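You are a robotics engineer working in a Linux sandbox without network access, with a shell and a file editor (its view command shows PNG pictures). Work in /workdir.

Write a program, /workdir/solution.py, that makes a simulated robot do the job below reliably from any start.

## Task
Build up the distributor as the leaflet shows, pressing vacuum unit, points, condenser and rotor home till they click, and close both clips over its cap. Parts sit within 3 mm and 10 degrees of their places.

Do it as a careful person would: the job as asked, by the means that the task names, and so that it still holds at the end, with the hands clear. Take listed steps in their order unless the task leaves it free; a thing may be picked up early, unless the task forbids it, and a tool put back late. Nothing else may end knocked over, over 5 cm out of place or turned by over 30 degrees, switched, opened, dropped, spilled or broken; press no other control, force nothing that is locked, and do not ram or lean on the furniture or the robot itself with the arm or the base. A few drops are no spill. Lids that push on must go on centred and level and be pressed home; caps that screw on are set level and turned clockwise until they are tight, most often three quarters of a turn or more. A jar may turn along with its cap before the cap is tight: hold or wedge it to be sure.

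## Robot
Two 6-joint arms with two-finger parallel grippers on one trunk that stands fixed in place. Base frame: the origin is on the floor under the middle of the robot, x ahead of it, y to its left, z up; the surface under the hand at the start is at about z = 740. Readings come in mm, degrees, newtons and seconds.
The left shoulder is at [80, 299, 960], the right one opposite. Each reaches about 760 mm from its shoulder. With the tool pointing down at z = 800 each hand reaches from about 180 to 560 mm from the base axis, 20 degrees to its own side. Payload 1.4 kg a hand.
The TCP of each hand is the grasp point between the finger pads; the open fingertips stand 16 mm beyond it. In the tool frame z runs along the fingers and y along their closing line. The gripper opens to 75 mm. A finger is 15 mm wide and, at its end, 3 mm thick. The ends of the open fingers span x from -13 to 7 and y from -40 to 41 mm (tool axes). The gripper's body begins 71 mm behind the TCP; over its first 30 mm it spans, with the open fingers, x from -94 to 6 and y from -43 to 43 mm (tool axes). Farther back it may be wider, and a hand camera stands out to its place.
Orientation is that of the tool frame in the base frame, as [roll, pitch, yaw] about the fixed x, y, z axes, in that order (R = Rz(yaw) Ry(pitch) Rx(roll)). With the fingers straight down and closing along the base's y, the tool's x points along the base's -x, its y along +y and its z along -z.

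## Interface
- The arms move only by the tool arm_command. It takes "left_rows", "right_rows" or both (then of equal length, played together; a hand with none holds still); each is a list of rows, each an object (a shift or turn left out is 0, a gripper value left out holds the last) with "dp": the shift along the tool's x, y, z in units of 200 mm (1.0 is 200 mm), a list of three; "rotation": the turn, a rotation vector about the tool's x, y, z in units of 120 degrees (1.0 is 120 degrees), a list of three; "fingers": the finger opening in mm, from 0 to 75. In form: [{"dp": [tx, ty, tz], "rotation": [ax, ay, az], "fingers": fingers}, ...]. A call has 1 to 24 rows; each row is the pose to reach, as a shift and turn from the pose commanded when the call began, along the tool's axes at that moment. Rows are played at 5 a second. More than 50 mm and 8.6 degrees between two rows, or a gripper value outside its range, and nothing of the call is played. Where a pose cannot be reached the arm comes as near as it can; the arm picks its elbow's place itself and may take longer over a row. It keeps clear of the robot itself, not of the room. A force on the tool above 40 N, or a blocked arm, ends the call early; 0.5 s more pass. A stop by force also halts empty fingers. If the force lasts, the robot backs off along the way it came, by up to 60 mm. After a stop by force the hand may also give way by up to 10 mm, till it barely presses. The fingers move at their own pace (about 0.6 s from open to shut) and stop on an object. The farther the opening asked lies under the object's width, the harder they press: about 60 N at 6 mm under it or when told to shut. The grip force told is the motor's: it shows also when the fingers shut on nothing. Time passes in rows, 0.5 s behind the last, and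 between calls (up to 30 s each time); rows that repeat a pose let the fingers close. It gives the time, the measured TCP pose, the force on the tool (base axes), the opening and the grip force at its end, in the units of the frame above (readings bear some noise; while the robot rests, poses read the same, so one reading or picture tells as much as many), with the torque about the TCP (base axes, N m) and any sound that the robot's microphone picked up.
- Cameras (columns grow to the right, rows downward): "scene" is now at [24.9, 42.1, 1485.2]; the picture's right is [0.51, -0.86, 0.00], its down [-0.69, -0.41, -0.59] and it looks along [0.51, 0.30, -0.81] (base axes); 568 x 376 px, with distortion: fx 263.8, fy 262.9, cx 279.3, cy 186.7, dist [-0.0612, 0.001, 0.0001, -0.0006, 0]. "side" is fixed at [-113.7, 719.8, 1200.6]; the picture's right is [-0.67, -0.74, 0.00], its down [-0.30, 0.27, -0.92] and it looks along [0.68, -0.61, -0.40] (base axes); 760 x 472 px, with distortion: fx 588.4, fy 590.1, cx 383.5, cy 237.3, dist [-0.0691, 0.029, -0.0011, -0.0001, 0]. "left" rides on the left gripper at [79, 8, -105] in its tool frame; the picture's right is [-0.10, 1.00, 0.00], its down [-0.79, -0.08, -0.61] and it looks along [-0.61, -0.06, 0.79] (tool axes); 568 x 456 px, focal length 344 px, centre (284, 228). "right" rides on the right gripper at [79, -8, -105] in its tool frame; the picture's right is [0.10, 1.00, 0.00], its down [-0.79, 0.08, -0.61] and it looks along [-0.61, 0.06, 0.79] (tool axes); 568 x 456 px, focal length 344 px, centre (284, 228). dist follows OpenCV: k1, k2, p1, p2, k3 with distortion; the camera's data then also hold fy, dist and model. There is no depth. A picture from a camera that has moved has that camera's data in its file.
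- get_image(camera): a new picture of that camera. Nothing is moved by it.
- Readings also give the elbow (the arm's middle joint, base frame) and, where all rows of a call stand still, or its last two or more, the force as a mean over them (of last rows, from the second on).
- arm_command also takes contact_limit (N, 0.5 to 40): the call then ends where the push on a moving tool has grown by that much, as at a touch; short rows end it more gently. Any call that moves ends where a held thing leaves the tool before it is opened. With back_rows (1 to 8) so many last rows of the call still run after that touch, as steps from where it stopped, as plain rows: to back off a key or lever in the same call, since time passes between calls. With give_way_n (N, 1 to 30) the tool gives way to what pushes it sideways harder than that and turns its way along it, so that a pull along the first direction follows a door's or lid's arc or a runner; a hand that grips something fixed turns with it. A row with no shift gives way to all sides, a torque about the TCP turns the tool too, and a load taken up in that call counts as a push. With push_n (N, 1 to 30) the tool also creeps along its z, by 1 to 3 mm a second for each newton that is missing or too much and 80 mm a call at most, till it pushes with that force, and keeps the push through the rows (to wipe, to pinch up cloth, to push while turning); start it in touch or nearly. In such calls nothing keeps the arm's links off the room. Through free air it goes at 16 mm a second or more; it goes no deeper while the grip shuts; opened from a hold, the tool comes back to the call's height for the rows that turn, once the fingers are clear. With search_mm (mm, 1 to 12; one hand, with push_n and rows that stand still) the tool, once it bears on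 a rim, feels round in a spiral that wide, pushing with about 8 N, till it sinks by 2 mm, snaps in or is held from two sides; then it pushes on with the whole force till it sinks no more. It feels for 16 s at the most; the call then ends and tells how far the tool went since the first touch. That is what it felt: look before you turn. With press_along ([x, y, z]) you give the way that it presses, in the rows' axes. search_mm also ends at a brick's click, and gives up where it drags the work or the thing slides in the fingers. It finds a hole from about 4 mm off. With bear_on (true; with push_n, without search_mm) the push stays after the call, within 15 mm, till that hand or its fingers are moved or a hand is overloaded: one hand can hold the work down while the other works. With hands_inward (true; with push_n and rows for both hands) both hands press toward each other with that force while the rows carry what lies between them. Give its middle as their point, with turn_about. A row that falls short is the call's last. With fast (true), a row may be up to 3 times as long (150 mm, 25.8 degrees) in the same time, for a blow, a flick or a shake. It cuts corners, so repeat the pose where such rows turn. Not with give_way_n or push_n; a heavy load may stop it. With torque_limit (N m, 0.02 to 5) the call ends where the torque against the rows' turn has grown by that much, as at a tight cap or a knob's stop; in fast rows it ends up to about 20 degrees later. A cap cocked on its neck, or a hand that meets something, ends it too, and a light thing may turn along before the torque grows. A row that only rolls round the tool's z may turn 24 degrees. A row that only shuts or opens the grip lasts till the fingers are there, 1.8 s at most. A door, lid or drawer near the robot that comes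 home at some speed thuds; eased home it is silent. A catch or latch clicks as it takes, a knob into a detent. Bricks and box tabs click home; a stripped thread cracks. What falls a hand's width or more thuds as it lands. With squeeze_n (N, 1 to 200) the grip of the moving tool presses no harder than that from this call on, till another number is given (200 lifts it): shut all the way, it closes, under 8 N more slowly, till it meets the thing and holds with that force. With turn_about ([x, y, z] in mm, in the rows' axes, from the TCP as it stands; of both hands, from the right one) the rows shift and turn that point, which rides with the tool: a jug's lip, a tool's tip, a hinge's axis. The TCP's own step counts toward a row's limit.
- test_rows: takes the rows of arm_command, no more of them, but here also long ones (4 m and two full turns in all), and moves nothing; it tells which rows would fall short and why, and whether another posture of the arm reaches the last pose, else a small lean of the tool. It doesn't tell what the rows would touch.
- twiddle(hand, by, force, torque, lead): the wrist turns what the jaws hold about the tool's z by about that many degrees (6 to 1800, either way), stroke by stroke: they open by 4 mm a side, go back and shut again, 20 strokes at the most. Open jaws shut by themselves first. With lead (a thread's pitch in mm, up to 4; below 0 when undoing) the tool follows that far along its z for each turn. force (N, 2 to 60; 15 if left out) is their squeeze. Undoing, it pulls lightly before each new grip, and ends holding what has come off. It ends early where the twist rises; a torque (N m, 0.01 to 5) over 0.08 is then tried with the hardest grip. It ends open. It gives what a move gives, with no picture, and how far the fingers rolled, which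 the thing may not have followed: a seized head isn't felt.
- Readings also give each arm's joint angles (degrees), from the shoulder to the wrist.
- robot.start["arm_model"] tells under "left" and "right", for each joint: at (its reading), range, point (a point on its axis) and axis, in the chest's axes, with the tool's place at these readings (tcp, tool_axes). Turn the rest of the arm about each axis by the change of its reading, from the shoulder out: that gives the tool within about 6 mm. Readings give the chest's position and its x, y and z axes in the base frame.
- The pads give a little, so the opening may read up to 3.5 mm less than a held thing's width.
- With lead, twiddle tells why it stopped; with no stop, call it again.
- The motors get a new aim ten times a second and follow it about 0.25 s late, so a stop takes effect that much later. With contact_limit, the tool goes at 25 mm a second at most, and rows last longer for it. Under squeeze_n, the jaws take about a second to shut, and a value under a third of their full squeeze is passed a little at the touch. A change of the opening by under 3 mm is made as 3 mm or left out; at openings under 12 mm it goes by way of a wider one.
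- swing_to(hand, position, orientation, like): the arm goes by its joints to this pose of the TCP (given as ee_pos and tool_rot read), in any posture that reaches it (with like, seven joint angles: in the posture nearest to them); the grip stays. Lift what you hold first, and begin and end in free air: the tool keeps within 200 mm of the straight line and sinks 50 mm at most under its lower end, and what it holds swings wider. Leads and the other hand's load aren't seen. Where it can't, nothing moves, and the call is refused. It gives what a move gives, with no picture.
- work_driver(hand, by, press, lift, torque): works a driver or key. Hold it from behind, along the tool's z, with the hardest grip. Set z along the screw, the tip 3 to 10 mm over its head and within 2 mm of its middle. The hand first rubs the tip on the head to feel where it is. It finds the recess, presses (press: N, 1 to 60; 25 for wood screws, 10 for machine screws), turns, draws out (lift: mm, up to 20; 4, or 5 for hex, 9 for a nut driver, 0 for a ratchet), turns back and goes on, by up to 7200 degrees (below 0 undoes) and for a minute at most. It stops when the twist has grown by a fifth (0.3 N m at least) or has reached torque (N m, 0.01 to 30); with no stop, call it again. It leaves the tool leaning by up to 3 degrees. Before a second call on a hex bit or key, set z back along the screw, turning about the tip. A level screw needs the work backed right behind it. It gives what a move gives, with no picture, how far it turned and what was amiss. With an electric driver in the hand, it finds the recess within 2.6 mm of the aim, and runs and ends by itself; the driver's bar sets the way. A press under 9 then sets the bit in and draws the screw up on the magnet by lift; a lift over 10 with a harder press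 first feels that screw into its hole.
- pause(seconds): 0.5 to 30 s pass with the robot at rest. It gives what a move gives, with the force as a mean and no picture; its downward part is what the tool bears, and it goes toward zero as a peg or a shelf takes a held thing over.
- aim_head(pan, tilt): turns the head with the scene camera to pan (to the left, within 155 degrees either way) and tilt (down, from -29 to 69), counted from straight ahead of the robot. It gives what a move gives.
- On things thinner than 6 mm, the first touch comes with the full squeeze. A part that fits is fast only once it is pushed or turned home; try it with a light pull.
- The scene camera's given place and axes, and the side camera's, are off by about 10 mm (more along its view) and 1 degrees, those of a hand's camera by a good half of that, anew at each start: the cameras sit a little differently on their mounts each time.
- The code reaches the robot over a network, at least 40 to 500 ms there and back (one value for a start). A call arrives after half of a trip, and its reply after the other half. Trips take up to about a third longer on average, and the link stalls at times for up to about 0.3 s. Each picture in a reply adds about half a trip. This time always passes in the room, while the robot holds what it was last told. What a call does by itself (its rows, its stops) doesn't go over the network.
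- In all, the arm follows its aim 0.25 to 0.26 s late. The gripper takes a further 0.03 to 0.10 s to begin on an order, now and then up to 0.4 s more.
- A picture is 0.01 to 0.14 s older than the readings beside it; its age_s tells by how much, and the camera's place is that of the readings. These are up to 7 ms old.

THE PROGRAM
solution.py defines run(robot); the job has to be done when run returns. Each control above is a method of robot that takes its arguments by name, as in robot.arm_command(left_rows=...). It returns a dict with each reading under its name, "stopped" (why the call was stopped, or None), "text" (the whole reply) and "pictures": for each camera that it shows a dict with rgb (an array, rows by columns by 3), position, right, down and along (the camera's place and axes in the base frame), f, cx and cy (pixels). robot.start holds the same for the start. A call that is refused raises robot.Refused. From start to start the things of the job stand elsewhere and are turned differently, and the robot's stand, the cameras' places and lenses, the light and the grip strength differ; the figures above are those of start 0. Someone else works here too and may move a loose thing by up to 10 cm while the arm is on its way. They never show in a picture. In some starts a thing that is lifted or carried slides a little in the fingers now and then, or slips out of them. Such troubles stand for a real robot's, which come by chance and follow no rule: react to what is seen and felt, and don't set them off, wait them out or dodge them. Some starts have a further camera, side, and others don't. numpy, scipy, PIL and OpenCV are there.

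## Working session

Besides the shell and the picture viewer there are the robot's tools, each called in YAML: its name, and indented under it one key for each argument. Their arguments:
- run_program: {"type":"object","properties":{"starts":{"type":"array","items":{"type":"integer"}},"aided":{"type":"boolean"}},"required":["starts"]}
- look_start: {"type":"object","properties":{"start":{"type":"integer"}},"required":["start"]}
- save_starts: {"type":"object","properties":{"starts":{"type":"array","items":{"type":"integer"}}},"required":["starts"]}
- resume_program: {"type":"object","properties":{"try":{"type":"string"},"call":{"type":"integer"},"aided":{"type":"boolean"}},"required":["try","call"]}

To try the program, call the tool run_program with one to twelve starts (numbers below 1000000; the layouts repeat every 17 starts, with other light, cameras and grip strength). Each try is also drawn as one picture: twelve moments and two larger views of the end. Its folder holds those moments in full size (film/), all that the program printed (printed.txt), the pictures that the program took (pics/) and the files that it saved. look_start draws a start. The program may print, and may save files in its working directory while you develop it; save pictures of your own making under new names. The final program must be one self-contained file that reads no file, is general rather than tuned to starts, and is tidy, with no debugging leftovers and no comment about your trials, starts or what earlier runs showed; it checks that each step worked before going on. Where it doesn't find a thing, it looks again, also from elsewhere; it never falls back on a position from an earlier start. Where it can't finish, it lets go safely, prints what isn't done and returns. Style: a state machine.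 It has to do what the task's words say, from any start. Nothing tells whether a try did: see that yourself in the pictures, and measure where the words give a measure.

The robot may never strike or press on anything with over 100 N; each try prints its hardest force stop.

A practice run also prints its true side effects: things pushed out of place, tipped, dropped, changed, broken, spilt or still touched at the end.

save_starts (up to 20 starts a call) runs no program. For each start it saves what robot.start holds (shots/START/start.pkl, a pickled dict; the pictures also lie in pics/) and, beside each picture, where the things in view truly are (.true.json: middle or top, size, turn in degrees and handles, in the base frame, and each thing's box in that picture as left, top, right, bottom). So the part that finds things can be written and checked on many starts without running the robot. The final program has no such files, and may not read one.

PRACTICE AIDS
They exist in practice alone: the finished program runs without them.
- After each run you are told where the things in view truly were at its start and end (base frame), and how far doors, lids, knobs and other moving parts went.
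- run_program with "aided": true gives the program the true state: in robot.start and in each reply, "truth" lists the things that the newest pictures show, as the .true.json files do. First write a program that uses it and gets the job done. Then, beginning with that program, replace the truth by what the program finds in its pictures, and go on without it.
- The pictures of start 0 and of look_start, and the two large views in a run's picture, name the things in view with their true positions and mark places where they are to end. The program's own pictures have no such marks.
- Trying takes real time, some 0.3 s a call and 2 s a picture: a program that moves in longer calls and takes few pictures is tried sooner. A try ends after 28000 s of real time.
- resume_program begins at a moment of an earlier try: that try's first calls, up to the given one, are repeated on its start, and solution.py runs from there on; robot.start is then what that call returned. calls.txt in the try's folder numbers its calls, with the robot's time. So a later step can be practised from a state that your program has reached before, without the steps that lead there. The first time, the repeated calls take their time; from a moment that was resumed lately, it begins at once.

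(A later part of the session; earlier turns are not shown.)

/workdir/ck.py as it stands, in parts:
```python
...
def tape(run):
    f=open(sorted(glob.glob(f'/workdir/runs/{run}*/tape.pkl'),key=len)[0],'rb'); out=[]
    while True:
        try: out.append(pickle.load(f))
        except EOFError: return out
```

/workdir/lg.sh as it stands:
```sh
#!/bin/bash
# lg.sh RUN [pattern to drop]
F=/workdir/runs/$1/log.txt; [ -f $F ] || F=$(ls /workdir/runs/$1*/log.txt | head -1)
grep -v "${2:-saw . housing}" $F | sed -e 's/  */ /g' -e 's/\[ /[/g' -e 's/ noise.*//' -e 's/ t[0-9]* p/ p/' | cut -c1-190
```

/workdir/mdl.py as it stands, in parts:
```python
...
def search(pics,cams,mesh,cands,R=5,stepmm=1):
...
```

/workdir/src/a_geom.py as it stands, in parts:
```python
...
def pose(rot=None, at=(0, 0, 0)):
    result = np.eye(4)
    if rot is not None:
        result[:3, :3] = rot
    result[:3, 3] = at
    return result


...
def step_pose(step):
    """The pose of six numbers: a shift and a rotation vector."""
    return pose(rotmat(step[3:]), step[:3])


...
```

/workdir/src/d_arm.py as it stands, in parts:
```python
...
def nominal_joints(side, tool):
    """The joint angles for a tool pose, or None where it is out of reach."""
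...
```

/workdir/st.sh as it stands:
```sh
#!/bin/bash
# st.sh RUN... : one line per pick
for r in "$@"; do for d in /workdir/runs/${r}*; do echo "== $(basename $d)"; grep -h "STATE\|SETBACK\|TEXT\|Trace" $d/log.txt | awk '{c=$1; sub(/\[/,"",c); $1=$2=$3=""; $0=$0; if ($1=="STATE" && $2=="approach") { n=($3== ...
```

View /workdir/runs/044_start52/film.png

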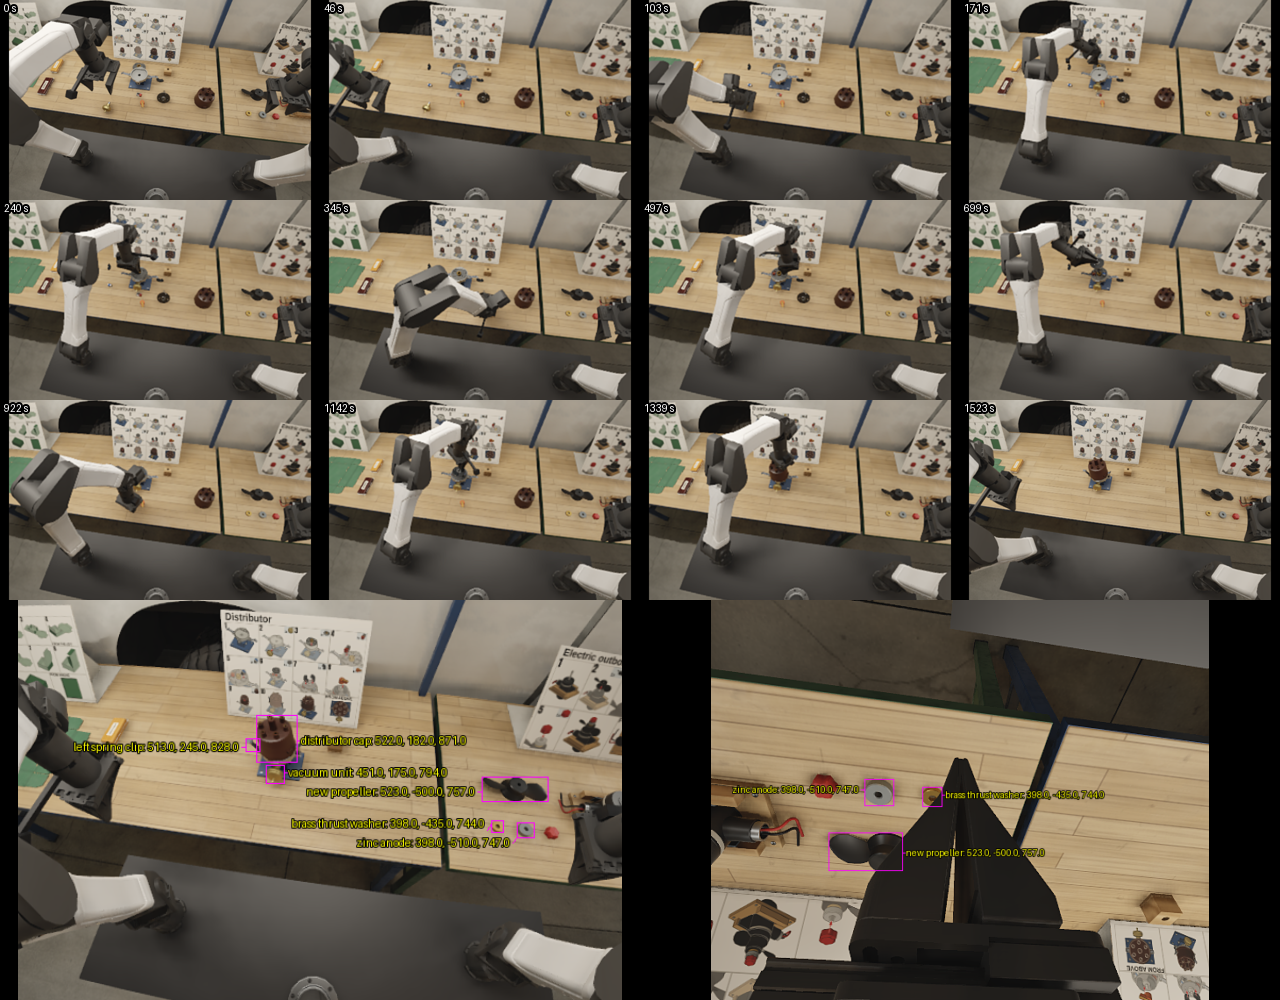

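```bash
cd /workdir && ./lg.sh 044_start52 'XXX' | awk '{c=substr($1,2)+0; if ((c>=258 && c<=287) || (c>=366 && c<=403) || (c>=566 && c<=588)) print}' | grep -v "saw . \(housing\|plate\|cap\)" | cut -c1-200
```

```text
[262 p57] saw l shaft 0.65 0.76 1.00 at [320.54 102.63 780.97] miss [-0. -0. 0. 0. 0. 0.]
[262 p57] STATE choose 
[262 p57] STATE approach shaft right tilt -31/50 w11.8 cost 10.4 final False firm False shoved False from [320.54 102.63 780.97] to [349.34 -21.33 745.47]
[267 p58] saw r shaft 0.58 0.70 0.82 at [319.55 102.2 781.05] miss [0.17 0.16 -0.34 0. 0. 0. ]
[267 p58] STATE choose 
[267 p58] STATE approach shaft right tilt -31/50 w11.8 cost 13.0 final False firm False shoved False from [319.55 102.2 781.05] to [328.04 -15.63 744.91]
[269 p59] saw r shaft 0.59 0.71 0.82 at [319.34 102.77 781.34] miss [0.33 0.28 -0.64 0. 0. 0. ]
[269 p59] STATE grip 
[270 p59] glide [3.6 -2.2 -0.5] lag [0.8 -1.2 1.2 -1. -0.3 0.8]
[271 p60] saw r shaft 0.59 0.69 0.79 at [319.26 102.86 781.52] miss [-0.19 0.08 -0.46 -0.05 -0.04 -0.76]
[272 p60] glide [-2.8 -1.1 -6. ] lag [0.7 0.3 0.4 -0.3 -0.3 0.3]
[273 p60] glide [1.1 1.1 -0.9] lag [0.7 -0. 0.1 -0.2 0.3 -0.2]
[274 p60] glide [-2. -2.1 -3.1] lag [0.7 -1.1 0.3 -0.1 0.2 0.4]
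[275 p60] glide [1.5 1. 1. ] lag [0.5 -1. 0.6 -1. -0.4 0.3]
[276 p60] glide [1.8 0.8 1.1] lag [0.6 -1.1 1.3 -1.1 -0.4 0.3]
[278 p60] glide [-1.5 -1.2 -4. ] lag [0.5 -1.6 0.4 -0.5 0.5 0.4]
[280 p61] held shaft 0.61 0.56 0.58 vs prior [-0.28 0.19 0.04 0.3 -0.21 -0.03] open 10.9
[280 p61] STATE convey 
[280 p61] STATE set_down shaft right tilt -31/50 w11.8 cost 8.1 final False firm False shoved False from [319.26 102.86 781.52] to [328.04 -15.63 744.79]
[283 p62] held shaft 0.49 0.42 0.58 vs prior [-0.53 0.35 0.13 1.34 -0.03 -0.6 ] open 10.9
[284 p62] glide [0.7 -3.2 -2.9] lag [0.1 0.3 0.5 -0.7 -0.2 0.5]
[285 p62] glide [1.6 -0.5 2. ] lag [0.6 0.6 0.4 -0.6 0.1 0.3]
[287 p62] glide [2.3 -1.9 -1. ] lag [0.1 -1. 0.6 0.3 -0.4 -0.3]
[287 p62] STATE choose 
[287 p62] STATE approach shaft left tilt 17/-50 w11.6 cost 5.5 final True firm True shoved False from [349.34 21.26 764.43] to [519.07 176.62 779.3 ]
[366 p80] glide [2. -0.2 0.7] lag [0.3 0.5 0.3 -0.2 -0.3 0.1]
[368 p80] glide [-0.1 -1. -6. ] lag [0.3 -0.9 -0.9 0.9 -0.2 0.1]
[370 p81] held weight 0.64 0.50 0.95 vs prior [-1.02 -1.03 0.22 1.67 0.25 5.52] open 16.3
[370 p81] STATE convey 
[370 p81] STATE set_down weight left tilt 21/21 w15.3 cost 1.7 final False firm True shoved False from [603.61 397.03 744.27] to [382.04 301.33 740.26]
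[371 p81] TEXT stopped in row 10 (left hand): the held thing left the tool; the commanded pose is now the measured one thud [] []
[371 p81] SETBACK set_down the left arm was stopped: stopped in row 10 (left hand): the held thing left the tool; the commanded pose is now the measured one
[371 p81] STATE recover 
[373 p81] STATE choose 
[373 p81] STATE approach weight right tilt -21/-21 w15.3 cost 8.9 final False firm False shoved False from [550.22 66.96 744.3 ] to [365.66 2.52 740.26]
[378 p82] saw r weight 0.69 0.78 1.00 at [547.03 67.08 744.3 ] miss [0. -0. 0.03 -0.01 -0.02 0. ]
[378 p82] STATE grip 
[379 p82] glide [4.1 -1.6 2.8] lag [0.8 -0. 2.2 -1.5 -0.4 0.4]
[380 p83] saw r weight 0.69 0.79 1.00 at [547.3 67.36 744.29] miss [0.1 -0.19 -0.62 0.08 -0.05 0.02]
[381 p83] SETBACK grip the right hand is held up
[381 p83] STATE recover 
[383 p83] glide [1.3 -3.2 -1. ] lag [0.1 -1. 0.7 -0.2 -0.3 -0.5]
[383 p83] STATE choose 
[383 p83] STATE approach weight right tilt 48/48 w15.3 cost 9.0 final False firm False shoved False from [547.3 67.36 744.29] to [362.45 210.29 740.31]
[386 p84] saw r shaft 0.44 0.00 0.62 at [519. 176.46 820.81] miss [-0.33 0.07 0.69 0.31 0.04 -0.64]
[386 p84] saw r weight 0.67 0.78 1.00 at [550.62 66.83 744.27] miss [-0. 0. -0.31 0.03 0.02 -0. ]
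[386 p84] STATE grip 
[387 p84] glide [2.7 -2.2 2. ] lag [0.9 0.5 0.9 -0.8 -0.3 0.4]
[388 p85] saw r weight 0.63 0.73 1.00 at [550.56 67.12 744.22] miss [1.1 1.06 -0.83 0.03 -0.05 0.28]
[389 p85] glide [2.8 2.8 3.9] lag [0.8 0.5 0.9 -0.7 0. 0. ]
[390 p85] glide [2.7 -0.3 0.5] lag [0.9 0.1 1.8 -1. -0.3 0.2]
[391 p85] glide [3. -0.6 1.5] lag [0.9 -1.1 1.5 -1. 0.3 0.4]
[392 p85] glide [2.2 0. 1.7] lag [0.7 -1.1 1. -0.6 0.1 0.3]
[393 p85] glide [0.5 -0.6 1.1] lag [0.8 -0.9 0.8 -0.6 -0.5 0.3]
[395 p85] glide [0. -0.2 -3.4] lag [0.7 -1.9 1.8 -1. -0.2 0.3]
[397 p86] held weight 0.54 0.33 0.92 vs prior [0.26 1.24 0.29 4.69 0.97 8. ] open 15.0
[397 p86] STATE convey 
[397 p86] STATE set_down weight right tilt 49/49 w15.3 cost 3.6 final False firm False shoved False from [550.56 67.12 744.22] to [362.39 210.21 740.32]
[399 p87] held weight 0.64 0.71 0.92 vs prior [0. 0. -0. 0. 0. 0.] open 15.0
[400 p87] glide [1.9 -0.1 0.9] lag [0.9 0.3 1.2 -1.3 0.4 -0. ]
[401 p87] glide [0.6 -0.7 3.4] lag [1. 0.9 1.2 -1.3 0.4 0.5]
[403 p87] glide [5.8 -3.2 -2.1] lag [0.5 -1.3 1.1 -0.8 -0.1 -0.1]
[403 p87] STATE choose 
[403 p87] STATE approach weight left tilt 0/0 w15.3 cost 1.0 final True firm True shoved False from [348.91 221.26 744.3 ] to [519.01 176.44 845.81]
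[566 p121] STATE check 
[566 p121] STATE choose 
[566 p121] STATE orient 
[570 p122] STATE choose 
[570 p122] STATE approach cap right tilt 0/0 w17.2 cost 1.1 final False firm True shoved False from [452. -187.99 789.85] to [349.28 46.26 740.21]
[573 p123] STATE grip 
[574 p123] glide [5.5 1. 2.8] lag [0.7 -0. 2.3 -0.9 -0. -0. ]
[576 p124] glide [7.6 3.1 2.9] lag [0.6 -0.2 2.1 -0.5 -0.3 0.2]
[577 p124] glide [5.5 1.7 2.7] lag [0.7 -0.5 2. -0.6 0. 0.3]
[578 p124] glide [7.5 1.5 4.4] lag [0.8 -1.1 2.4 -0.7 0.3 0.2]
[579 p124] glide [6. 1.3 2.6] lag [0.8 -1.1 1.9 -0.5 0.2 0.2]
[580 p124] glide [4.3 0.4 3.6] lag [0.8 -1.1 2.1 -0.4 0.1 0.1]
[582 p124] glide [2.3 0.9 -1.4] lag [0.7 -1.7 1.4 -0.3 0.1 0.1]
[584 p125] held cap 0.52 0.70 0.93 vs prior [-0.2 0.05 -0.38 -0.06 0.02 -0.03] open 17.0
[584 p125] STATE convey 
[584 p125] STATE set_down cap right tilt 0/1 w17.2 cost 1.1 final False firm True shoved False from [452.23 -188.63 789.83] to [349.28 46.26 740.21]
[586 p126] held cap 0.49 0.61 0.93 vs prior [-0.2 0.11 -0.46 -0.05 0.05 -0.15] open 17.0
[587 p126] glide [5.1 2. 4.8] lag [1.1 0.2 1.8 -0.7 0.2 0.7]
[588 p126] glide [5.5 2.9 4.8] lag [1. 0.1 2.1 -0.9 0.1 0.7]
```

```bash
cd /workdir && cat ck.py; cat lg.sh; cat t45.py
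```

```text
"""load a checkpoint offline: from ck import *; job=load(RUN,CALL)"""
import os,sys,glob
os.makedirs('/tmp/off',exist_ok=True); _cwd=os.getcwd(); os.chdir('/tmp/off')
for _f in sorted(glob.glob('/workdir/src/[a-h]_*.py'))+['/workdir/src/z_dev.py']: exec(compile(open(_f).read(),_f,'exec'),globals())
LOG=sys.stdout
def load(run,call): return restore(None,run,call)[0]
def tape(run):
    f=open(sorted(glob.glob(f'/workdir/runs/{run}*/tape.pkl'),key=len)[0],'rb'); out=[]
    while True:
        try: out.append(pickle.load(f))
        except EOFError: return out
#!/bin/bash
# lg.sh RUN [pattern to drop]
F=/workdir/runs/$1/log.txt; [ -f $F ] || F=$(ls /workdir/runs/$1*/log.txt | head -1)
grep -v "${2:-saw . housing}" $F | sed -e 's/  */ /g' -e 's/\[ /[/g' -e 's/ noise.*//' -e 's/ t[0-9]* p/ p/' | cut -c1-190
from ck import *
def tr(r,name):
    t=r.get('truth',[]); t=t.get('things',[]) if isinstance(t,dict) else t
    return [(x['centre'],x.get('yaw'),x.get('tilt')) for x in t if name in x['name']]
run,arm,name,a,b=sys.argv[1:6]; T=tape(run)
for i in range(int(a),min(int(b)+1,len(T))):
    n,k,r=T[i]; print(i,n[:3],len(k.get(arm+'_rows',[])),r.get('t'),r.get(arm+'_ee_pos'),r.get(arm+'_opening'),r.get('heard'),tr(r,name))
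```

```bash
cd /workdir && cat > t54.py <<'E'
from ck import *
run,name=sys.argv[1:3]; side=1 if name=='left' else -1; T=tape(run); C=None
a,b=(int(sys.argv[3]),int(sys.argv[4])) if len(sys.argv)>3 else (0,9999)
def P(p,r): return pose(Rotation.from_euler('xyz',r,degrees=True).as_matrix(),p)
for i,(n,k,r) in enumerate(T):
    mine=(n=='swing_to' and k['hand']==name) or name+'_rows' in k
    if not mine: continue
    M=P(r[name+'_ee_pos'],r[name+'_tool_rot'])
    if n=='swing_to': C=P(k['position'],k['orientation'])
    else:
        row=k[name+'_rows'][-1]; C=C@step_pose(np.r_[np.array(row['dp'])*200,np.array(row['rotation'])*120])
    if r['stopped']: C=M
    J=np.array(r[name+'_joint angles']); q=nominal_joints(side,C)
    extra=[l for l in r['text'].split('\n') if not l.startswith(('left_','right_','t:','chest','head'))]
    if a<=i<=b: print(i,n[:3],len(k.get(name+'_rows',[])),'J',J.round(0),'lag',None if q is None else (q-np.delete(J,2)).round(1),'d',(C-M)[:3,3].round(1),' '.join(extra)[:150] if len(sys.argv)>5 else '')
E
python3 t54.py 044_start52 right 0 403 1 | cut -c1-260
```

```text
1 swi 0 J [-33. -11.   0. 114.  77.  91. -32.] lag [-0.3 -0.6  0.6 -0.1 -0.7 -0.7] d [-1.5  1.9 -0.9] 
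19 arm 24 J [47. 29.  0. 68. 53. 90.  1.] lag [ 0.3  0.9 -1.3  0.1  0.2  0.4] d [1.4 4.7 0. ] right joints allow a turn about the tool's z of: [120.0, -120.0]
21 arm 12 J [ 28.  19.   0.  95.  32.  62. -33.] lag [-0.3 -0.6  0.3 -0.2 -0.5 -0.5] d [ 0.2 -1.1  4. ] right joints allow a turn about the tool's z of: [160.0, -80.0]
23 arm 18 J [ 65.  22.   0.  92.  34. 117.  38.] lag [ 0.3  0.6 -0.5  0.1  0.6  0.5] d [ 0.3  1.6 -1.7] right joints allow a turn about the tool's z of: [80.0, -160.0]
25 arm 12 J [ 59.  38.   0.  52.  65. 108.  37.] lag [-0.3  1.1 -1.1  0.7 -0.6 -0.5] d [ 1.8 -0.  -4. ] right joints allow a turn about the tool's z of: [80.0, -160.0]
27 arm 18 J [20. 30.  0. 73. 64. 98. 33.] lag [-0.3 -0.7  0.2  0.4 -0.3 -0.3] d [-1.7 -2.1  4. ] right joints allow a turn about the tool's z of: [80.0, -160.0]
29 arm 17 J [-33. -12.   0. 114.  77.  90. -33.] lag [-0.3 -0.5  0.7  0.1 -0.7 -0.7] d [-2.5  2.  -1.4] right joints allow a turn about the tool's z of: [170.0, -80.0]
264 arm 24 J [40. 52.  0. 62. 69. 59. 86.] lag [ 0.7  0.3  0.9 -0.5 -0.9  0.6] d [-7.   2.8 -4.7] right joints allow a turn about the tool's z of: [30.0, -210.0]
265 arm 4 J [40. 55.  0. 67. 62. 59. 86.] lag [ 0.5  0.1  1.  -0.5 -0.6  0.4] d [-6.6  1.5 -3.5] right joints allow a turn about the tool's z of: [30.0, -210.0]
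266 arm 4 J [40. 55.  0. 67. 62. 59. 86.] lag [ 0.6  0.1  0.6 -0.4 -0.5  0.3] d [-5.3  2.4 -1.7] right joints allow a turn about the tool's z of: [30.0, -210.0]
268 arm 5 J [40. 54.  0. 69. 60. 59. 86.] lag [ 0.5 -2.   1.8 -1.3 -0.4  0.4] d [-4.2  2.8  8.4] right joints allow a turn about the tool's z of: [30.0, -210.0]
270 arm 13 J [40. 53.  0. 78. 48. 58. 89.] lag [ 0.7 -1.2  1.1 -1.1 -0.3  0.8] d [-4.7  4.4  5.3] right joints allow a turn about the tool's z of: [20.0, -210.0]
272 arm 12 J [42. 55.  0. 79. 45. 58. 90.] lag [ 0.6  0.2  0.4 -0.3 -0.3  0.3] d [-6.   1.8 -3.1] right joints allow a turn about the tool's z of: [20.0, -210.0]
273 arm 5 J [42. 55.  0. 78. 45. 58. 90.] lag [ 0.6 -0.   0.1 -0.2  0.3 -0.2] d [-3.6  2.2 -0.7] right joints allow a turn about the tool's z of: [20.0, -210.0]
274 arm 4 J [42. 55.  0. 79. 46. 59. 90.] lag [ 0.6 -1.1  0.3 -0.1  0.2  0.4] d [-2.3  3.6  6.7] right joints allow a turn about the tool's z of: [20.0, -210.0]
275 arm 5 J [42. 55.  0. 78. 46. 59. 90.] lag [ 0.4 -1.1  0.6 -0.9 -0.5  0.3] d [-1.2  4.8  6.8] right joints allow a turn about the tool's z of: [20.0, -210.0]
276 arm 4 J [42. 55.  0. 78. 46. 58. 90.] lag [ 0.5 -1.1  1.4 -1.  -0.4  0.3] d [-4.3  2.4  4. ] right joints allow a turn about the tool's z of: [20.0, -210.0]
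277 arm 4 J [42. 55.  0. 78. 46. 58. 90.] lag [ 0.5 -1.1  1.4 -1.2 -0.4  0.3] d [-4.1  2.6  3.7] right joints allow a turn about the tool's z of: [20.0, -210.0]
278 arm 10 J [42. 55.  0. 77. 48. 58. 90.] lag [ 0.5 -2.2  0.1 -0.5 -0.9  0.4] d [ 1.   8.  18.1] right joints allow a turn about the tool's z of: [20.0, -210.0]
279 arm 6 J [42. 52.  0. 75. 53. 58. 90.] lag [ 0.5 -2.  -0.1  0.1 -1.   0.4] d [-1.   7.2 18. ] right joints allow a turn about the tool's z of: [20.0, -210.0]
281 arm 24 J [ 42.  13.   0. 124.   2.  70.  -3.] lag [ 0.4 -1.8  0.6 -2.2 -0.3 -0.2] d [ 1.9  6.8 14.4] right joints allow a turn about the tool's z of: [120.0, -110.0]
282 arm 8 J [ 42.  27.   0. 134. -26.  71.  -8.] lag [ 0.4 -0.   0.4 -2.6 -0.   0. ] d [2.2 6.3 4.9] right joints allow a turn about the tool's z of: [130.0, -110.0]
284 arm 9 J [ 41.  32.   0. 134. -33.  70.  -8.] lag [ 0.2 -0.3  0.1 -2.2 -0.6  0.5] d [2.4 6.8 6.9] right joints allow a turn about the tool's z of: [130.0, -110.0]
285 arm 5 J [ 41.  32.   0. 134. -34.  70.  -8.] lag [ 0.5  0.1  0.1 -2.2 -0.3  0.3] d [0.7 7.3 4.6] right joints allow a turn about the tool's z of: [130.0, -110.0]
286 arm 4 J [ 41.  32.   0. 134. -35.  70.  -8.] lag [ 0.5  0.1  0.1 -1.6 -0.2  0.3] d [-0.8  5.8  2.9] right joints allow a turn about the tool's z of: [130.0, -110.0]
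287 arm 13 J [ 39.  28.   0. 138. -33.  69.  -9.] lag [ 0.2 -1.1  0.5  0.3 -0.4 -0.3] d [-3.4  0.7  3.9] right joints allow a turn about the tool's z of: [130.0, -110.0]
288 arm 24 J [-32. -11.   0. 115.  75.  90. -33.] lag [ 0.2 -0.5  0.2 -0.2  0.2 -0.2] d [ 0.1 -0.4  0.6] right joints allow a turn about the tool's z of: [170.0, -90.0]
289 arm 2 J [-33. -12.   0. 115.  77.  90. -33.] lag [-0.1 -0.4 -0.2  0.2  0.2 -0.5] d [-1.  -1.4  2. ] right joints allow a turn about the tool's z of: [170.0, -90.0]
376 arm 24 J [20. 56.  0. 39. 73. 76. 96.] lag [ 0.8 -0.8  3.2 -1.9 -0.4  0.7] d [-6.2  7.  -6.9] right joints allow a turn about the tool's z of: [20.0, -10.0]
377 arm 9 J [ 27.  70.   0.  39.  57.  74. 114.] lag [ 0.7 -0.1  2.3 -1.5 -0.4  0.5] d [-8.4  5.7 -9.4] right joints allow a turn about the tool's z of: [0.0, -10.0]
379 arm 15 J [ 28.  72.   0.  44.  51.  74. 114.] lag [ 0.7 -0.   2.2 -1.5 -0.3  0.4] d [-9.   4.7 -9.8] right joints allow a turn about the tool's z of: [0.0, -20.0]
381 arm 13 J [ 28.  73.   0.  41.  50.  74. 115.] lag [ 0.7  0.7  1.3 -0.8 -0.3  0.2] d [ -9.2   3.8 -12.4] right joints allow a turn about the tool's z of: [0.0, -20.0]
382 arm 4 J [ 28.  73.   0.  41.  50.  74. 115.] lag [ 0.7  0.7  1.3 -0.8 -0.3  0.2] d [ -9.1   3.8 -12.3] right joints allow a turn about the tool's z of: [0.0, -20.0]
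383 arm 9 J [ 27.  70.   0.  46.  50.  74. 114.] lag [ 0.2 -1.   0.7 -0.2 -0.3 -0.5] d [-1.7  2.6  6.5] right joints allow a turn about the tool's z of: [0.0, -20.0]
384 arm 24 J [ 26.  65.   0.  52.  39.  54. -20.] lag [ 0.3 -1.5  1.7 -1.1 -0.7 -0.2] d [-2.2  3.7  7.4] right joints allow a turn about the tool's z of: [140.0, -100.0]
385 arm 9 J [ 26.  63.   0.  55.  35.  48. -61.] lag [ 0.5 -1.4  1.3 -0.6 -0.7 -0.1] d [-4.1  4.5  7.7] right joints allow a turn about the tool's z of: [60.0, -50.0]
387 arm 14 J [ 27.  67.   0.  56.  30.  48. -60.] lag [ 0.9  0.5  0.9 -0.8 -0.3  0.4] d [-8.7  6.1 -8.2] right joints allow a turn about the tool's z of: [60.0, -50.0]
389 arm 9 J [ 28.  69.   0.  54.  29.  48. -58.] lag [ 0.6  0.5  0.9 -0.7  0.   0. ] d [-7.5  3.6 -9.2] right joints allow a turn about the tool's z of: [50.0, -60.0]
390 arm 7 J [ 28.  70.   0.  53.  29.  48. -58.] lag [ 0.8  0.1  1.8 -1.  -0.3  0.2] d [-11.1   4.3  -9.3] right joints allow a turn about the tool's z of: [50.0, -60.0]
391 arm 6 J [ 28.  70.   0.  53.  29.  48. -58.] lag [ 0.8 -1.1  1.5 -1.1  0.3  0.4] d [-4.7  6.   3.8] right joints allow a turn about the tool's z of: [50.0, -60.0]
392 arm 6 J [ 28.  70.   0.  53.  29.  48. -58.] lag [ 0.6 -1.1  1.  -0.7  0.1  0.3] d [-3.   5.9  6.7] right joints allow a turn about the tool's z of: [50.0, -60.0]
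393 arm 4 J [ 28.  70.   0.  54.  29.  48. -58.] lag [ 0.7 -0.9  0.8 -0.6 -0.5  0.3] d [-4.3  7.2  6. ] right joints allow a turn about the tool's z of: [50.0, -60.0]
394 arm 4 J [ 28.  70.   0.  54.  29.  48. -58.] lag [ 0.7 -0.9  1.  -0.6 -0.4  0. ] d [-4.9  6.5  4.8] right joints allow a turn about the tool's z of: [50.0, -60.0]
395 arm 7 J [ 28.  69.   0.  52.  31.  48. -58.] lag [ 0.6 -2.1  1.7 -1.2 -0.4  0.2] d [-2.6  7.2 13.3] right joints allow a turn about the tool's z of: [40.0, -60.0]
396 arm 8 J [ 28.  67.   0.  49.  36.  48. -58.] lag [ 0.6 -1.7  1.4 -0.6 -0.4  0.3] d [-4.2  5.9 10.4] right joints allow a turn about the tool's z of: [40.0, -60.0]
398 arm 24 J [ 60.  51.   0.  88.  -7.  80. -10.] lag [ 0.5  0.5  1.  -1.5 -0.1  0.4] d [-6.2  0.2 -7. ] right joints allow a turn about the tool's z of: [130.0, -110.0]
400 arm 11 J [ 60.  54.   0.  90. -12.  81. -11.] lag [ 0.7  0.2  1.1 -1.7  0.4 -0.1] d [-7.   1.6 -4.1] right joints allow a turn about the tool's z of: [130.0, -100.0]
401 arm 7 J [ 60.  54.   0.  90. -12.  81. -11.] lag [ 0.8  0.7  1.1 -1.6  0.4  0.5] d [-9.1  0.1 -9.4] right joints allow a turn about the tool's z of: [130.0, -110.0]
402 arm 4 J [ 60.  54.   0.  90. -13.  81. -11.] lag [ 0.9  0.7  0.9 -0.6  0.4  0.5] d [-10.1  -1.8 -11. ] right joints allow a turn about the tool's z of: [130.0, -110.0]
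403 arm 13 J [ 59.  49.   0.  96. -14.  81. -12.] lag [ 0.6 -1.3  1.  -0.8 -0.1 -0.1] d [-5.4  2.8  7.6] right joints allow a turn about the tool's z of: [130.0, -100.0]
```

```bash
cd /workdir && ./st.sh 044_start58 044_start54 044_start65 044_start51 | cut -c1-220
```

```text
== 044_start58
start 
34 vacuum l 25/24:insert press * 
67 plate l 0/0:insert bed_in 
102 points l 9/9:set_down 
123 points l 27/-39:set_down 
143 points l 0/0:insert press * 
188 condenser l 18/18:set_down 
209 condenser l 0/0:insert press * 
239 shaft l 25/-40:<250:  the fingers do not get round the shaft> 
252 shaft l 24/-40:insert bed_in 
283 shaft l 9/10:insert bed_in 
314 weight l 10/10:insert bed_in 
345 weight r 10/10:set_down 
363 weight l 20/20:insert bed_in 
398 rotor l 31/31:set_down 
419 rotor l 0/0:insert press * orient 
463 cap r 40/40:<472:  the fingers do not get round the cap> orient 
476 cap r 40/40:set_down orient 
497 cap l -10/-10:insert bed_in close_clip * close_clip * finish 
== 044_start54
start 
32 vacuum r 25/24:insert press * 
66 plate r -10/-10:insert bed_in 
96 points r 45/45:
99 points r 45/45:set_down 
118 points r 27/-39:set_down 
137 points r 0/0:insert press * 
170 condenser r 45/45:set_down 
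192 condenser r 9/9:
194 condenser r 0/0:insert press * 
224 shaft r 30/30:set_down 
244 shaft r 25/-40:insert bed_in 
272 shaft r -1/0:insert bed_in 
301 weight r 10/10:set_down 
319 weight r 0/0:insert bed_in 
351 weight r 41/41:<365:  the weight is not seen in the fingers> set_down 
373 weight r 0/0:<383:  the fingers do not get round the weight> 
385 weight r 0/0:insert bed_in 
414 rotor r -10/-10:insert press * orient 
450 cap r 0/0:insert bed_in close_clip * close_clip * finish 
== 044_start65
start <46:  the right arm was stopped: out of reach> start 
75 vacuum r 22/24:insert press * 
109 plate r 40/40:set_down 
128 plate r 0/0:insert bed_in 
159 points r -18/48:set_down 
180 points r 0/0:insert press * 
209 condenser r 0/-1:insert press * 
240 shaft r -21/-20:set_down 
257 shaft r 45/-20:insert bed_in 
289 shaft r 0/0:insert bed_in 
317 weight r 10/10:insert bed_in 
350 weight r -9/-9:set_down 
370 weight r 10/10:insert bed_in 
398 rotor r -20/-20:set_down 
421 rotor r 0/0:insert press * orient 
459 cap r 0/0:insert bed_in close_clip * close_clip STOP * finish 
== 044_start51
start 
26 shaft l -6/-6:set_down 
45 vacuum l 23/24:insert press * 
76 plate l 10/10:insert bed_in 
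107 points l 27/-39:set_down 
128 points l 0/0:STOP THUD <143:  the left arm was stopped: stopped in row 7 (left hand): the held thing left the tool; the commanded pose is now the measured one> seek 
148 points l 27/-39:set_down 
167 points l 0/0:insert press * 
199 condenser l 0/0:insert press * 
231 shaft l 25/-40:insert bed_in 
263 shaft l 10/10:insert bed_in 
292 weight l 20/20:insert bed_in 
323 weight l 24/24:<333:  the fingers did not close on the weight as they should> 
335 weight l 24/24:<337:  the weight is no longer where it was> seek 
340 weight r 50/50:set_down 
360 weight l 20/20:insert bed_in 
391 rotor l 0/0:insert press * orient 
428 cap l 20/20:insert bed_in close_clip * close_clip * finish 
```

```bash
cd /workdir && f(){ ./lg.sh $1 'XXX' | awk -v a=$2 -v b=$3 '{c=substr($1,2)+0; if (c>=a && c<=b) print}' | grep -v "saw . \(housing\|plate\)" | cut -c1-170; echo; }; f 044_start58 239 262; f 044_start58 463 484; f 044_start54 351 394; f 044_start51 323 350
```

```text
[239 p52] STATE check 
[239 p52] STATE choose 
[239 p52] STATE approach shaft left tilt 25/-40 w11.6 cost 9.4 final True firm True shoved False from [503.15 17.56 761.04] to [520.48 175.02 779.3 ]
[243 p53] saw l shaft 0.57 0.75 0.99 at [501.72 17.4 760.79] miss [2.19 -0.01 -1.06 0. 0. 0. ]
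[243 p53] STATE grip 
[244 p53] glide [-0.1 0.6 1.7] lag [0.4 0.8 0.3 -0.7 0.6 0.3]
[245 p54] saw l shaft 0.56 0.73 0.84 at [501.69 17.89 760.85] miss [0.35 -0.36 0.74 -0.21 -0.09 -0.11]
[246 p54] glide [4.3 -2.8 4.2] lag [0.3 1.2 -0.3 0.1 0.4 0.2]
[247 p54] glide [2.1 -1.3 8.1] lag [0.3 2.1 -0.1 -0.2 0.4 0.2]
[248 p54] glide [-0.4 -1.6 7. ] lag [0.2 1.6 0.4 -1. 0.6 0.2]
[249 p54] glide [-0.3 -1.2 6.9] lag [-0.3 2.4 0.3 -0.9 0.7 -0. ]
[250 p54] glide [-0.2 -1.2 7. ] lag [-0.2 1.8 0.3 -0.9 0.8 -0.4]
[250 p54] SETBACK grip the fingers do not get round the shaft
[250 p54] STATE recover 
[252 p54] glide [1.3 -0.9 -1.6] lag [-0.3 -0.8 0.1 0.7 0.3 -0.5]
[252 p54] STATE choose 
[252 p54] STATE approach shaft left tilt 24/-40 w11.6 cost 8.3 final True firm True shoved False from [501.69 17.89 760.85] to [520.48 175.02 779.3 ]
[254 p55] saw l shaft 0.55 0.77 0.98 at [500.1 16.85 761.18] miss [1.72 0.22 -0.83 0. 0. 0. ]
[254 p55] STATE grip 
[255 p55] glide [0.1 -0.1 0.2] lag [0.3 -0.5 0. -0. 0.4 0.3]
[256 p56] saw l shaft 0.56 0.72 0.84 at [499.76 16.94 761.35] miss [-0.23 0.49 0.44 -0.05 0.09 0.19]
[257 p56] glide [-2.4 2.7 -2.4] lag [0.3 0.9 -0.7 -0.3 0.2 0.3]
[258 p56] glide [1.5 -1. 2.1] lag [0.3 1.1 -0.5 -0.2 -0.3 0.2]
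[259 p56] glide [1.8 -0.9 -0. ] lag [0.3 1.1 -0.2 0.7 -0.5 -0.2]
[260 p56] glide [1.3 -0.5 -1.3] lag [0.2 0.8 -0.4 0.5 -0.5 -0.2]
[261 p56] glide [0.3 0. 0. ] lag [0.2 -0.7 -0.2 0.3 -0.5 -0.2]

[463 p99] saw r cap 0.46 0.86 0.98 at [670.44 -164.27 789.84] miss [0.11 -0.2 -0.39 -0.23 -0.12 0. ]
[463 p99] STATE choose 
[463 p99] STATE approach cap right tilt 40/40 w17.2 cost 4.2 final False firm True shoved False from [670.44 -164.27 789.84] to [351.36 43.9 739.86]
[465 p100] saw r cap 0.51 0.80 0.40 at [670.91 -165.5 789.88] miss [0.28 -0.17 0.22 -0.19 -0.32 -0. ]
[465 p100] STATE grip 
[466 p100] glide [-0.1 -0.5 2.1] lag [-0.3 1. 0. -0.4 0.2 0.2]
[467 p101] saw r cap 0.49 0.62 0.72 at [670.76 -165.6 789.88] miss [0.94 -0.31 -0.37 -0.15 -0.31 -0.13]
[468 p101] glide [-2.2 1.3 -2.9] lag [-0.4 1.1 -1.1 0.7 -0.2 0.1]
[469 p101] glide [0.9 0.4 -0.5] lag [-0.4 0.6 -0.1 0.1 0.3 0. ]
[470 p101] glide [2.5 -0.3 1.8] lag [-0.3 -1.1 1.4 -0.8 0.3 0.5]
[471 p101] glide [3.4 0.5 3.6] lag [0.4 -1. 0.4 -0. 0.3 0.2]
[472 p101] glide [-3.5 -1.2 -4.7] lag [0.3 0.7 -0.3 0.1 0. 0.1]
[472 p101] SETBACK grip the fingers do not get round the cap
[472 p101] STATE recover 
[474 p101] glide [4. 1.8 -0.2] lag [0.3 -1.7 1.5 -0.4 -0.1 0.2]
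[474 p101] STATE choose 
[474 p101] STATE orient 
[476 p102] saw r cap 0.43 0.89 1.00 at [671.46 -164.83 789.92] miss [0.1 -0.2 0.54 -0.23 -0.12 0. ]
[476 p102] STATE choose 
[476 p102] STATE approach cap right tilt 40/40 w17.2 cost 4.7 final False firm True shoved False from [671.46 -164.83 789.92] to [351.36 43.9 739.85]
[478 p103] saw r cap 0.52 0.70 0.42 at [671.27 -165.8 789.89] miss [0.15 -0.13 0.23 -0.15 -0.18 0. ]
[478 p103] STATE grip 
[479 p103] glide [0.3 0.2 -0.6] lag [0.3 0.9 -0.4 0.2 -0. 0.1]
[480 p104] saw r cap 0.48 0.57 0.72 at [670.99 -165.52 789.87] miss [-0.17 -0.82 -0.36 -0.06 -0.15 0.16]
[481 p104] glide [0. 0.6 -2.4] lag [0.3 0.1 0.9 -0.5 0.1 0.1]
[482 p104] glide [-1.7 -0.4 -0.1] lag [0.3 0.8 -0.5 0.3 0.2 0.1]
[483 p104] glide [-2.5 -0.3 -3. ] lag [0.3 1.2 -1.8 0.9 0.2 0. ]
[484 p104] glide [0.2 0.3 -4.8] lag [0.3 0.7 -0.2 0.6 0.2 -0. ]

[351 p82] saw r shaft 0.50 0.90 0.79 at [475.29 -309.52 820.68] miss [-0.2 0.18 -0.05 -0.01 0.05 -0.01]
[351 p82] saw r weight 0.60 0.84 0.98 at [477.34 -291.75 849.95] miss [0.59 0.19 0.25 -0.07 -0.06 0.21]
[351 p82] STATE choose 
[351 p82] STATE approach weight right tilt 41/41 w15.3 cost 10.6 final False firm False shoved False from [407.02 -289.8 744.3 ] to [443.46 -94.07 739.84]
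[354 p83] NOT SEEN shaft 0.37 -0.05 0.61
[354 p83] saw r weight 0.63 0.43 1.00 at [406.34 -289.76 744.26] miss [-0. 0. -0.37 0.06 0.06 -0. ]
[354 p83] STATE grip 
[355 p83] glide [0.9 -0.7 0.2] lag [0.2 0.7 0.1 -0.4 0.1 0.3]
[356 p84] saw r weight 0.59 0.49 1.00 at [406.36 -289.64 744.24] miss [0.58 0.51 -0.11 0.11 0.05 -0.07]
[357 p84] glide [-0.7 1. -0.4] lag [-0. 0.7 -0.6 -0.6 -0. 0.3]
[358 p84] glide [2.1 -1.3 1.8] lag [0.2 0.9 -0.6 -0.2 0. 0.2]
[359 p84] glide [2. -1.2 1. ] lag [0.4 0.9 -0.1 -0.2 0.1 0.1]
[360 p84] glide [1.9 -1.1 1. ] lag [0.3 1. 0.2 -0.5 0.2 0.2]
[361 p84] glide [2. -1. 1.] lag [0.3 0.8 0.1 -0.4 0.1 -0.2]
[363 p84] glide [1.3 0.2 0.7] lag [-0. -0.6 -0.6 0.5 -0. -0.2]
[365 p85] held weight 0.26 0.44 0.93 vs prior [3.37 -2.2 -5.56 -11.72 3.94 -13.68] open 14.8
[365 p85] SETBACK grip the weight is not seen in the fingers
[365 p85] STATE recover 
[366 p85] STATE convey 
[366 p85] STATE set_down weight right tilt 40/40 w15.3 cost 2.9 final False firm False shoved False from [406.36 -289.64 744.24] to [389.89 -146.42 739.96]
[369 p86] held weight 0.58 0.59 0.96 vs prior [0. -0. 0. 0. 0. 0.] open 14.8
[370 p86] glide [-0.7 0.3 -2.2] lag [0.2 0.6 -0.7 0.4 0.5 0.5]
[371 p86] glide [2. 1.9 1.6] lag [0.2 0.8 -0.3 -0.3 0.6 0.4]
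[373 p86] glide [0.3 -0.4 -1. ] lag [0.1 -0.8 -0.7 0.5 -0.5 0.3]
[373 p86] STATE choose 
[373 p86] STATE approach weight right tilt 0/0 w15.3 cost 1.0 final True firm True shoved False from [405.85 -139.42 744.3 ] to [475.35 -309.54 845.68]
[376 p87] saw r weight 0.67 0.74 1.00 at [409.81 -136.76 744.32] miss [-0. 0. 0.18 0.03 0.04 -0. ]
[376 p87] STATE grip 
[377 p87] glide [-1.5 0. -1.3] lag [-0.3 0.6 -0.2 -0.4 -0. -0.3]
[378 p88] saw r weight 0.68 0.56 1.00 at [409.56 -136.84 744.33] miss [-0.37 -0.33 0.16 -0. 0.1 0.2 ]
[379 p88] glide [2.7 1.1 3.2] lag [-0.2 0.9 0.3 -0.7 0.3 -0.2]
[380 p88] glide [2.4 1.3 7.3] lag [-0.2 1.7 0.8 -1.6 0.2 0.1]
[381 p88] glide [2.3 1.3 7.1] lag [-0.2 1.5 0.6 -1.5 0.1 -0.4]
[382 p88] glide [2.5 1.4 7.3] lag [-0.3 1.6 0.5 -1.3 -0.1 -0.4]
[383 p88] glide [2.3 1.7 7.4] lag [-0.4 1.6 0.5 -1.4 -0.5 -0.4]
[383 p88] SETBACK grip the fingers do not get round the weight
[383 p88] STATE recover 
[385 p88] glide [0.6 0.6 -0.4] lag [-0.4 -0.8 -0.5 0.3 -0.4 -0.2]
[385 p88] STATE choose 
[385 p88] STATE approach weight right tilt 0/0 w15.3 cost 3.0 final True firm True shoved False from [409.56 -136.84 744.33] to [475.35 -309.54 845.67]
[387 p89] saw r weight 0.66 0.73 1.00 at [409.45 -136.54 744.32] miss [-0.01 0. 0.23 0.03 0.09 0. ]
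[387 p89] STATE grip 
[388 p89] glide [1.8 0.8 0.5] lag [-0.2 0.7 0.3 -0.4 -0.1 -0.2]
[389 p90] saw r weight 0.68 0.57 1.00 at [409.38 -136.72 744.32] miss [-0.07 -0.38 0.04 -0.01 0.07 0.07]
[390 p90] glide [-0.2 0.2 -0.1] lag [-0.2 0.8 0. -0. -0.1 -0.3]
[391 p90] glide [0.3 0.3 0.7] lag [-0.2 0.6 -0. -0.7 -0.1 -0.3]
[393 p90] glide [1.8 0.7 0.5] lag [-0.2 -0.6 -0.4 0.5 -0.1 -0.2]

[323 p75] saw l shaft 0.55 0.74 0.78 at [522.22 179.81 820.88] miss [-0.46 0.28 0.12 0.01 0.07 -0.05]
[323 p75] saw l weight 0.57 0.85 0.98 at [511.61 194.59 850.18] miss [0.6 0.84 0.17 -0.09 -0.14 -4.34]
[323 p75] STATE choose 
[323 p75] STATE approach weight left tilt 24/24 w15.3 cost 21.6 final False firm False shoved False from [580.71 94.56 744.29] to [343.79 163.6 740.38]
[325 p76] saw l weight 0.66 0.40 0.59 at [579.91 94.19 744.3 ] miss [0. 0. -0. 0.02 -0.04 0. ]
[325 p76] STATE grip 
[326 p76] glide [0.3 -0.3 0.5] lag [-0.4 0.7 0.2 -0.3 -0.4 -0.4]
[327 p77] saw l weight 0.69 0.51 0.89 at [580.13 94.31 744.3 ] miss [0.31 0.29 0.06 0.06 -0.01 0.02]
[328 p77] glide [-1.8 0.3 -0.5] lag [-0.4 1.1 -1.2 0. -0.4 -0.6]
[329 p77] glide [1.7 -1. 4.8] lag [-0.4 1.1 -0.1 -0.4 -0.3 -0.3]
[330 p77] glide [1.9 -0.8 4.5] lag [-0.4 1.2 0.7 -0.5 0.2 0.3]
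[331 p77] glide [1.8 -0.7 4.1] lag [-0.4 1.5 0.2 0. -0.4 0.3]
[332 p77] glide [2. -0.6 4.6] lag [-0.4 1.4 -0.5 0.4 -0.4 0.2]
[333 p77] SETBACK grip the fingers did not close on the weight as they should
[333 p77] STATE recover 
[335 p77] glide [-3.3 1. -6.7] lag [0.2 -1.1 -0.3 0.4 0.1 0.2]
[335 p77] STATE choose 
[335 p77] STATE approach weight left tilt 24/24 w15.3 cost 24.0 final False firm False shoved False from [580.13 94.31 744.3 ] to [343.78 163.6 740.38]
[337 p78] SETBACK approach the weight is no longer where it was
[337 p78] STATE recover 
[338 p78] STATE choose 
[338 p78] STATE seek 
[340 p79] saw l cap 0.53 0.87 0.16 at [429.64 -69.04 789.94] miss [-0.56 -0.1 0.75 0.08 0.02 -0.21]
[340 p79] saw l weight 0.66 0.74 0.97 at [587.34 101.53 744.29] miss [-0. 0. -0.17 0. 0.02 0. ]
[340 p79] STATE choose 
[340 p79] STATE approach weight right tilt 50/50 w15.3 cost 22.3 final False firm False shoved False from [587.34 101.53 744.29] to [337.66 157.87 740.38]
[345 p80] NOT SEEN shaft 0.16 0.16 0.11
[345 p80] saw r weight 0.70 0.67 0.90 at [587.69 100.4 744.27] miss [-0. 0. -0.33 0.03 0.03 0. ]
[345 p80] STATE grip 
[346 p80] glide [2.2 -0.8 2.7] lag [0.4 0.6 0.6 -1. 0.2 0.4]
[347 p81] saw r weight 0.67 0.23 0.89 at [587.67 100.54 744.25] miss [-0.76 0.28 0.02 0.03 0.02 -0.03]
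[348 p81] glide [-2.7 -2.4 -4. ] lag [0.5 0.5 0.3 -0.3 0.3 0.3]
[349 p81] glide [0.5 0.2 0.5] lag [0.6 0.3 0.8 -0.6 0.4 0.3]
```

```bash
cd /workdir && cat > t55.py <<'E'
import re,glob,numpy as np,sys
rows=[]
for f in sorted(glob.glob(f'runs/{sys.argv[1]}/log.txt')):
    cur=None
    for l in open(f):
        if 'STATE' in l:
            if cur is not None and len(cur)>=3: rows.append(cur)
            cur=[] if 'STATE grip' in l else None
        elif 'glide' in l and cur is not None:
            cur.append([float(x) for x in re.search(r'glide \[(.*?)\]',l).group(1).split()])
for k in range(4):
    e=np.array([r[k] for r in rows if len(r)>k+1 or k<3]); lat=np.hypot(e[:,0],e[:,1]); print(k,len(e),'lat pct50/80/95/99',np.percentile(lat,[50,80,95,99]).round(1),'z',np.percentile(e[:,2],[5,50,95]).round(1))
E
python3 t55.py '04[0-4]*'; f(){ ./lg.sh $1 'XXX' | awk -v a=$2 -v b=$3 '{c=substr($1,2)+0; if (c>=a && c<=b) print}' | cut -c1-200; echo; }; f 044_start65 40 50; f 044_start65 505 527; python3 t54.py 044_start65 right 42 47 1
```

```text
0 415 lat pct50/80/95/99 [1.  1.6 2.8 4.2] z [-2.4  0.   2.5]
1 415 lat pct50/80/95/99 [1.  1.8 3.  5.1] z [-2.8 -0.2  2.4]
2 415 lat pct50/80/95/99 [1.  1.9 2.9 4.5] z [-1.5  0.5  3. ]
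3 318 lat pct50/80/95/99 [1.1 2.  3.3 6.5] z [-1.8  0.4  3.3]
[41 p15] saw r plate 0.55 0.84 0.18 at [658.25 -113.19 748.97] miss [-0.68 -0.09 -0.67 0.06 0.06 -0.38]
[43 p16] saw r housing 0.59 0.78 1.00 at [484.72 -316.6 782. ] miss [0.57 -0.21 0.12 0.05 -0.14 -0.09]
[43 p16] saw r plate 0.63 0.80 1.00 at [659.14 -112.36 748.93] miss [0.86 -1.21 0.17 0.06 -0.04 0.05]
[45 p17] saw r housing 0.57 0.82 0.34 at [484.72 -316.6 782. ] miss [-1.07 -1.68 -0.58 -0.09 0.04 0.03]
[45 p17] saw r cap 0.54 0.70 1.00 at [350.61 -525.61 789.94] miss [-0.46 0.01 0.78 0.15 0.12 -0.38]
[46 p17] TEXT None None [] ["right hand out of reach, approached as far as the arm can: row 17 (row 17: the arm would meet the robot's body; short by 3.0 mm and 0.0 degrees)"]
[46 p17] SETBACK start the right arm was stopped: out of reach
[46 p17] STATE recover 
[46 p17] STATE start 

[505 p120] push 14 miss [-0.4 3.2 -6.9] F [0.9 3.3 -0.6] clicks 4
[506 p120] TEXT None click [] []
[506 p120] push 19 miss [-2.2 1.2 -6.9] F [0. 1.1 -1.7] clicks 5
[507 p120] glide [0.2 0.2 3. ] lag [0.4 1.2 -1.4 0.8 0.4 0.2]
[507 p120] STATE choose 
[507 p120] STATE close_clip 
[511 p121] saw r housing 0.57 0.64 0.39 at [480.66 -312.99 781.98] miss [-1.1 -0.85 -1.42 -0.24 -0.02 0.23]
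[512 p121] glide [1.2 -1.3 1.6] lag [0.5 -0.8 0.4 -0.4 0. 0.3]
[514 p121] glide [0.4 -1.2 -0.2] lag [-0.1 -0.8 -0.5 -0. -0.5 0. ]
[515 p121] glide [-1.9 -2.9 -1.1] lag [0.9 -0.8 0.4 -1.4 -0.7 0.9]
[516 p121] glide [-1.4 -1.1 -2.3] lag [1. -0.8 0.1 -1. -1. 0.7]
[517 p121] glide [-1.3 -0.7 -2.8] lag [1. -0.8 0.1 -1.4 -1.1 0.2]
[518 p121] glide [-1.6 -0.9 -3.1] lag [0.7 -0.8 0. -0.5 -1.1 0.6]
[519 p121] glide [-4.7 -3.7 -2.8] lag [1.4 -0.7 -0. -2.1 -0.9 1.3]
[520 p121] push 8 miss [-3.9 -1.4 -3. ] F [-7. -6.1 0.5] clicks 5
[521 p121] push 14 miss [-3.9 -1.5 -3.1] F [-8.3 -5.3 2.2] clicks 5
[522 p121] TEXT stopped in row 8 (right hand): the force on the tool passed its limit at 40 N (the readings are from after the stop); the commanded pose is now the measured one click [] []
[522 p121] push 19 miss [-4.4 0.9 -7.2] F [0.1 -2. -0.5] clicks 6
[523 p121] glide [4.1 0.8 3.7] lag [-0.5 0.1 -0. 0.4 1.1 -0.2]
[523 p121] STATE choose 
[523 p121] STATE finish 

42 arm 14 J [ 6. 14.  0. 94. 57. 97. 27.] lag [-0.3 -0.7  0.3  0.3  0.4  0.3] d [-2.8 -2.7  2.7] right joints allow a turn about the tool's z of: [90.0, -150.0]
44 arm 16 J [-37.  32.   0.  67.  80.  90.  -4.] lag [-0.3  0.7 -0.7  0.5 -0.5 -0.1] d [ 0.5 -0.8 -1.6] right joints allow a turn about the tool's z of: [120.0, -110.0]
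46 arm 18 J [-12. -35.   0. 131.  83.  89.  -2.] lag [ 0.8 -2.3  1.9  0.4  0.1  0. ] d [-8.1  2.8 -4.5] right hand out of reach, approached as far as the arm can: row 17 (row 17: the arm would meet the robot's body; short by 3.0 mm and 0.0 degrees) right
```

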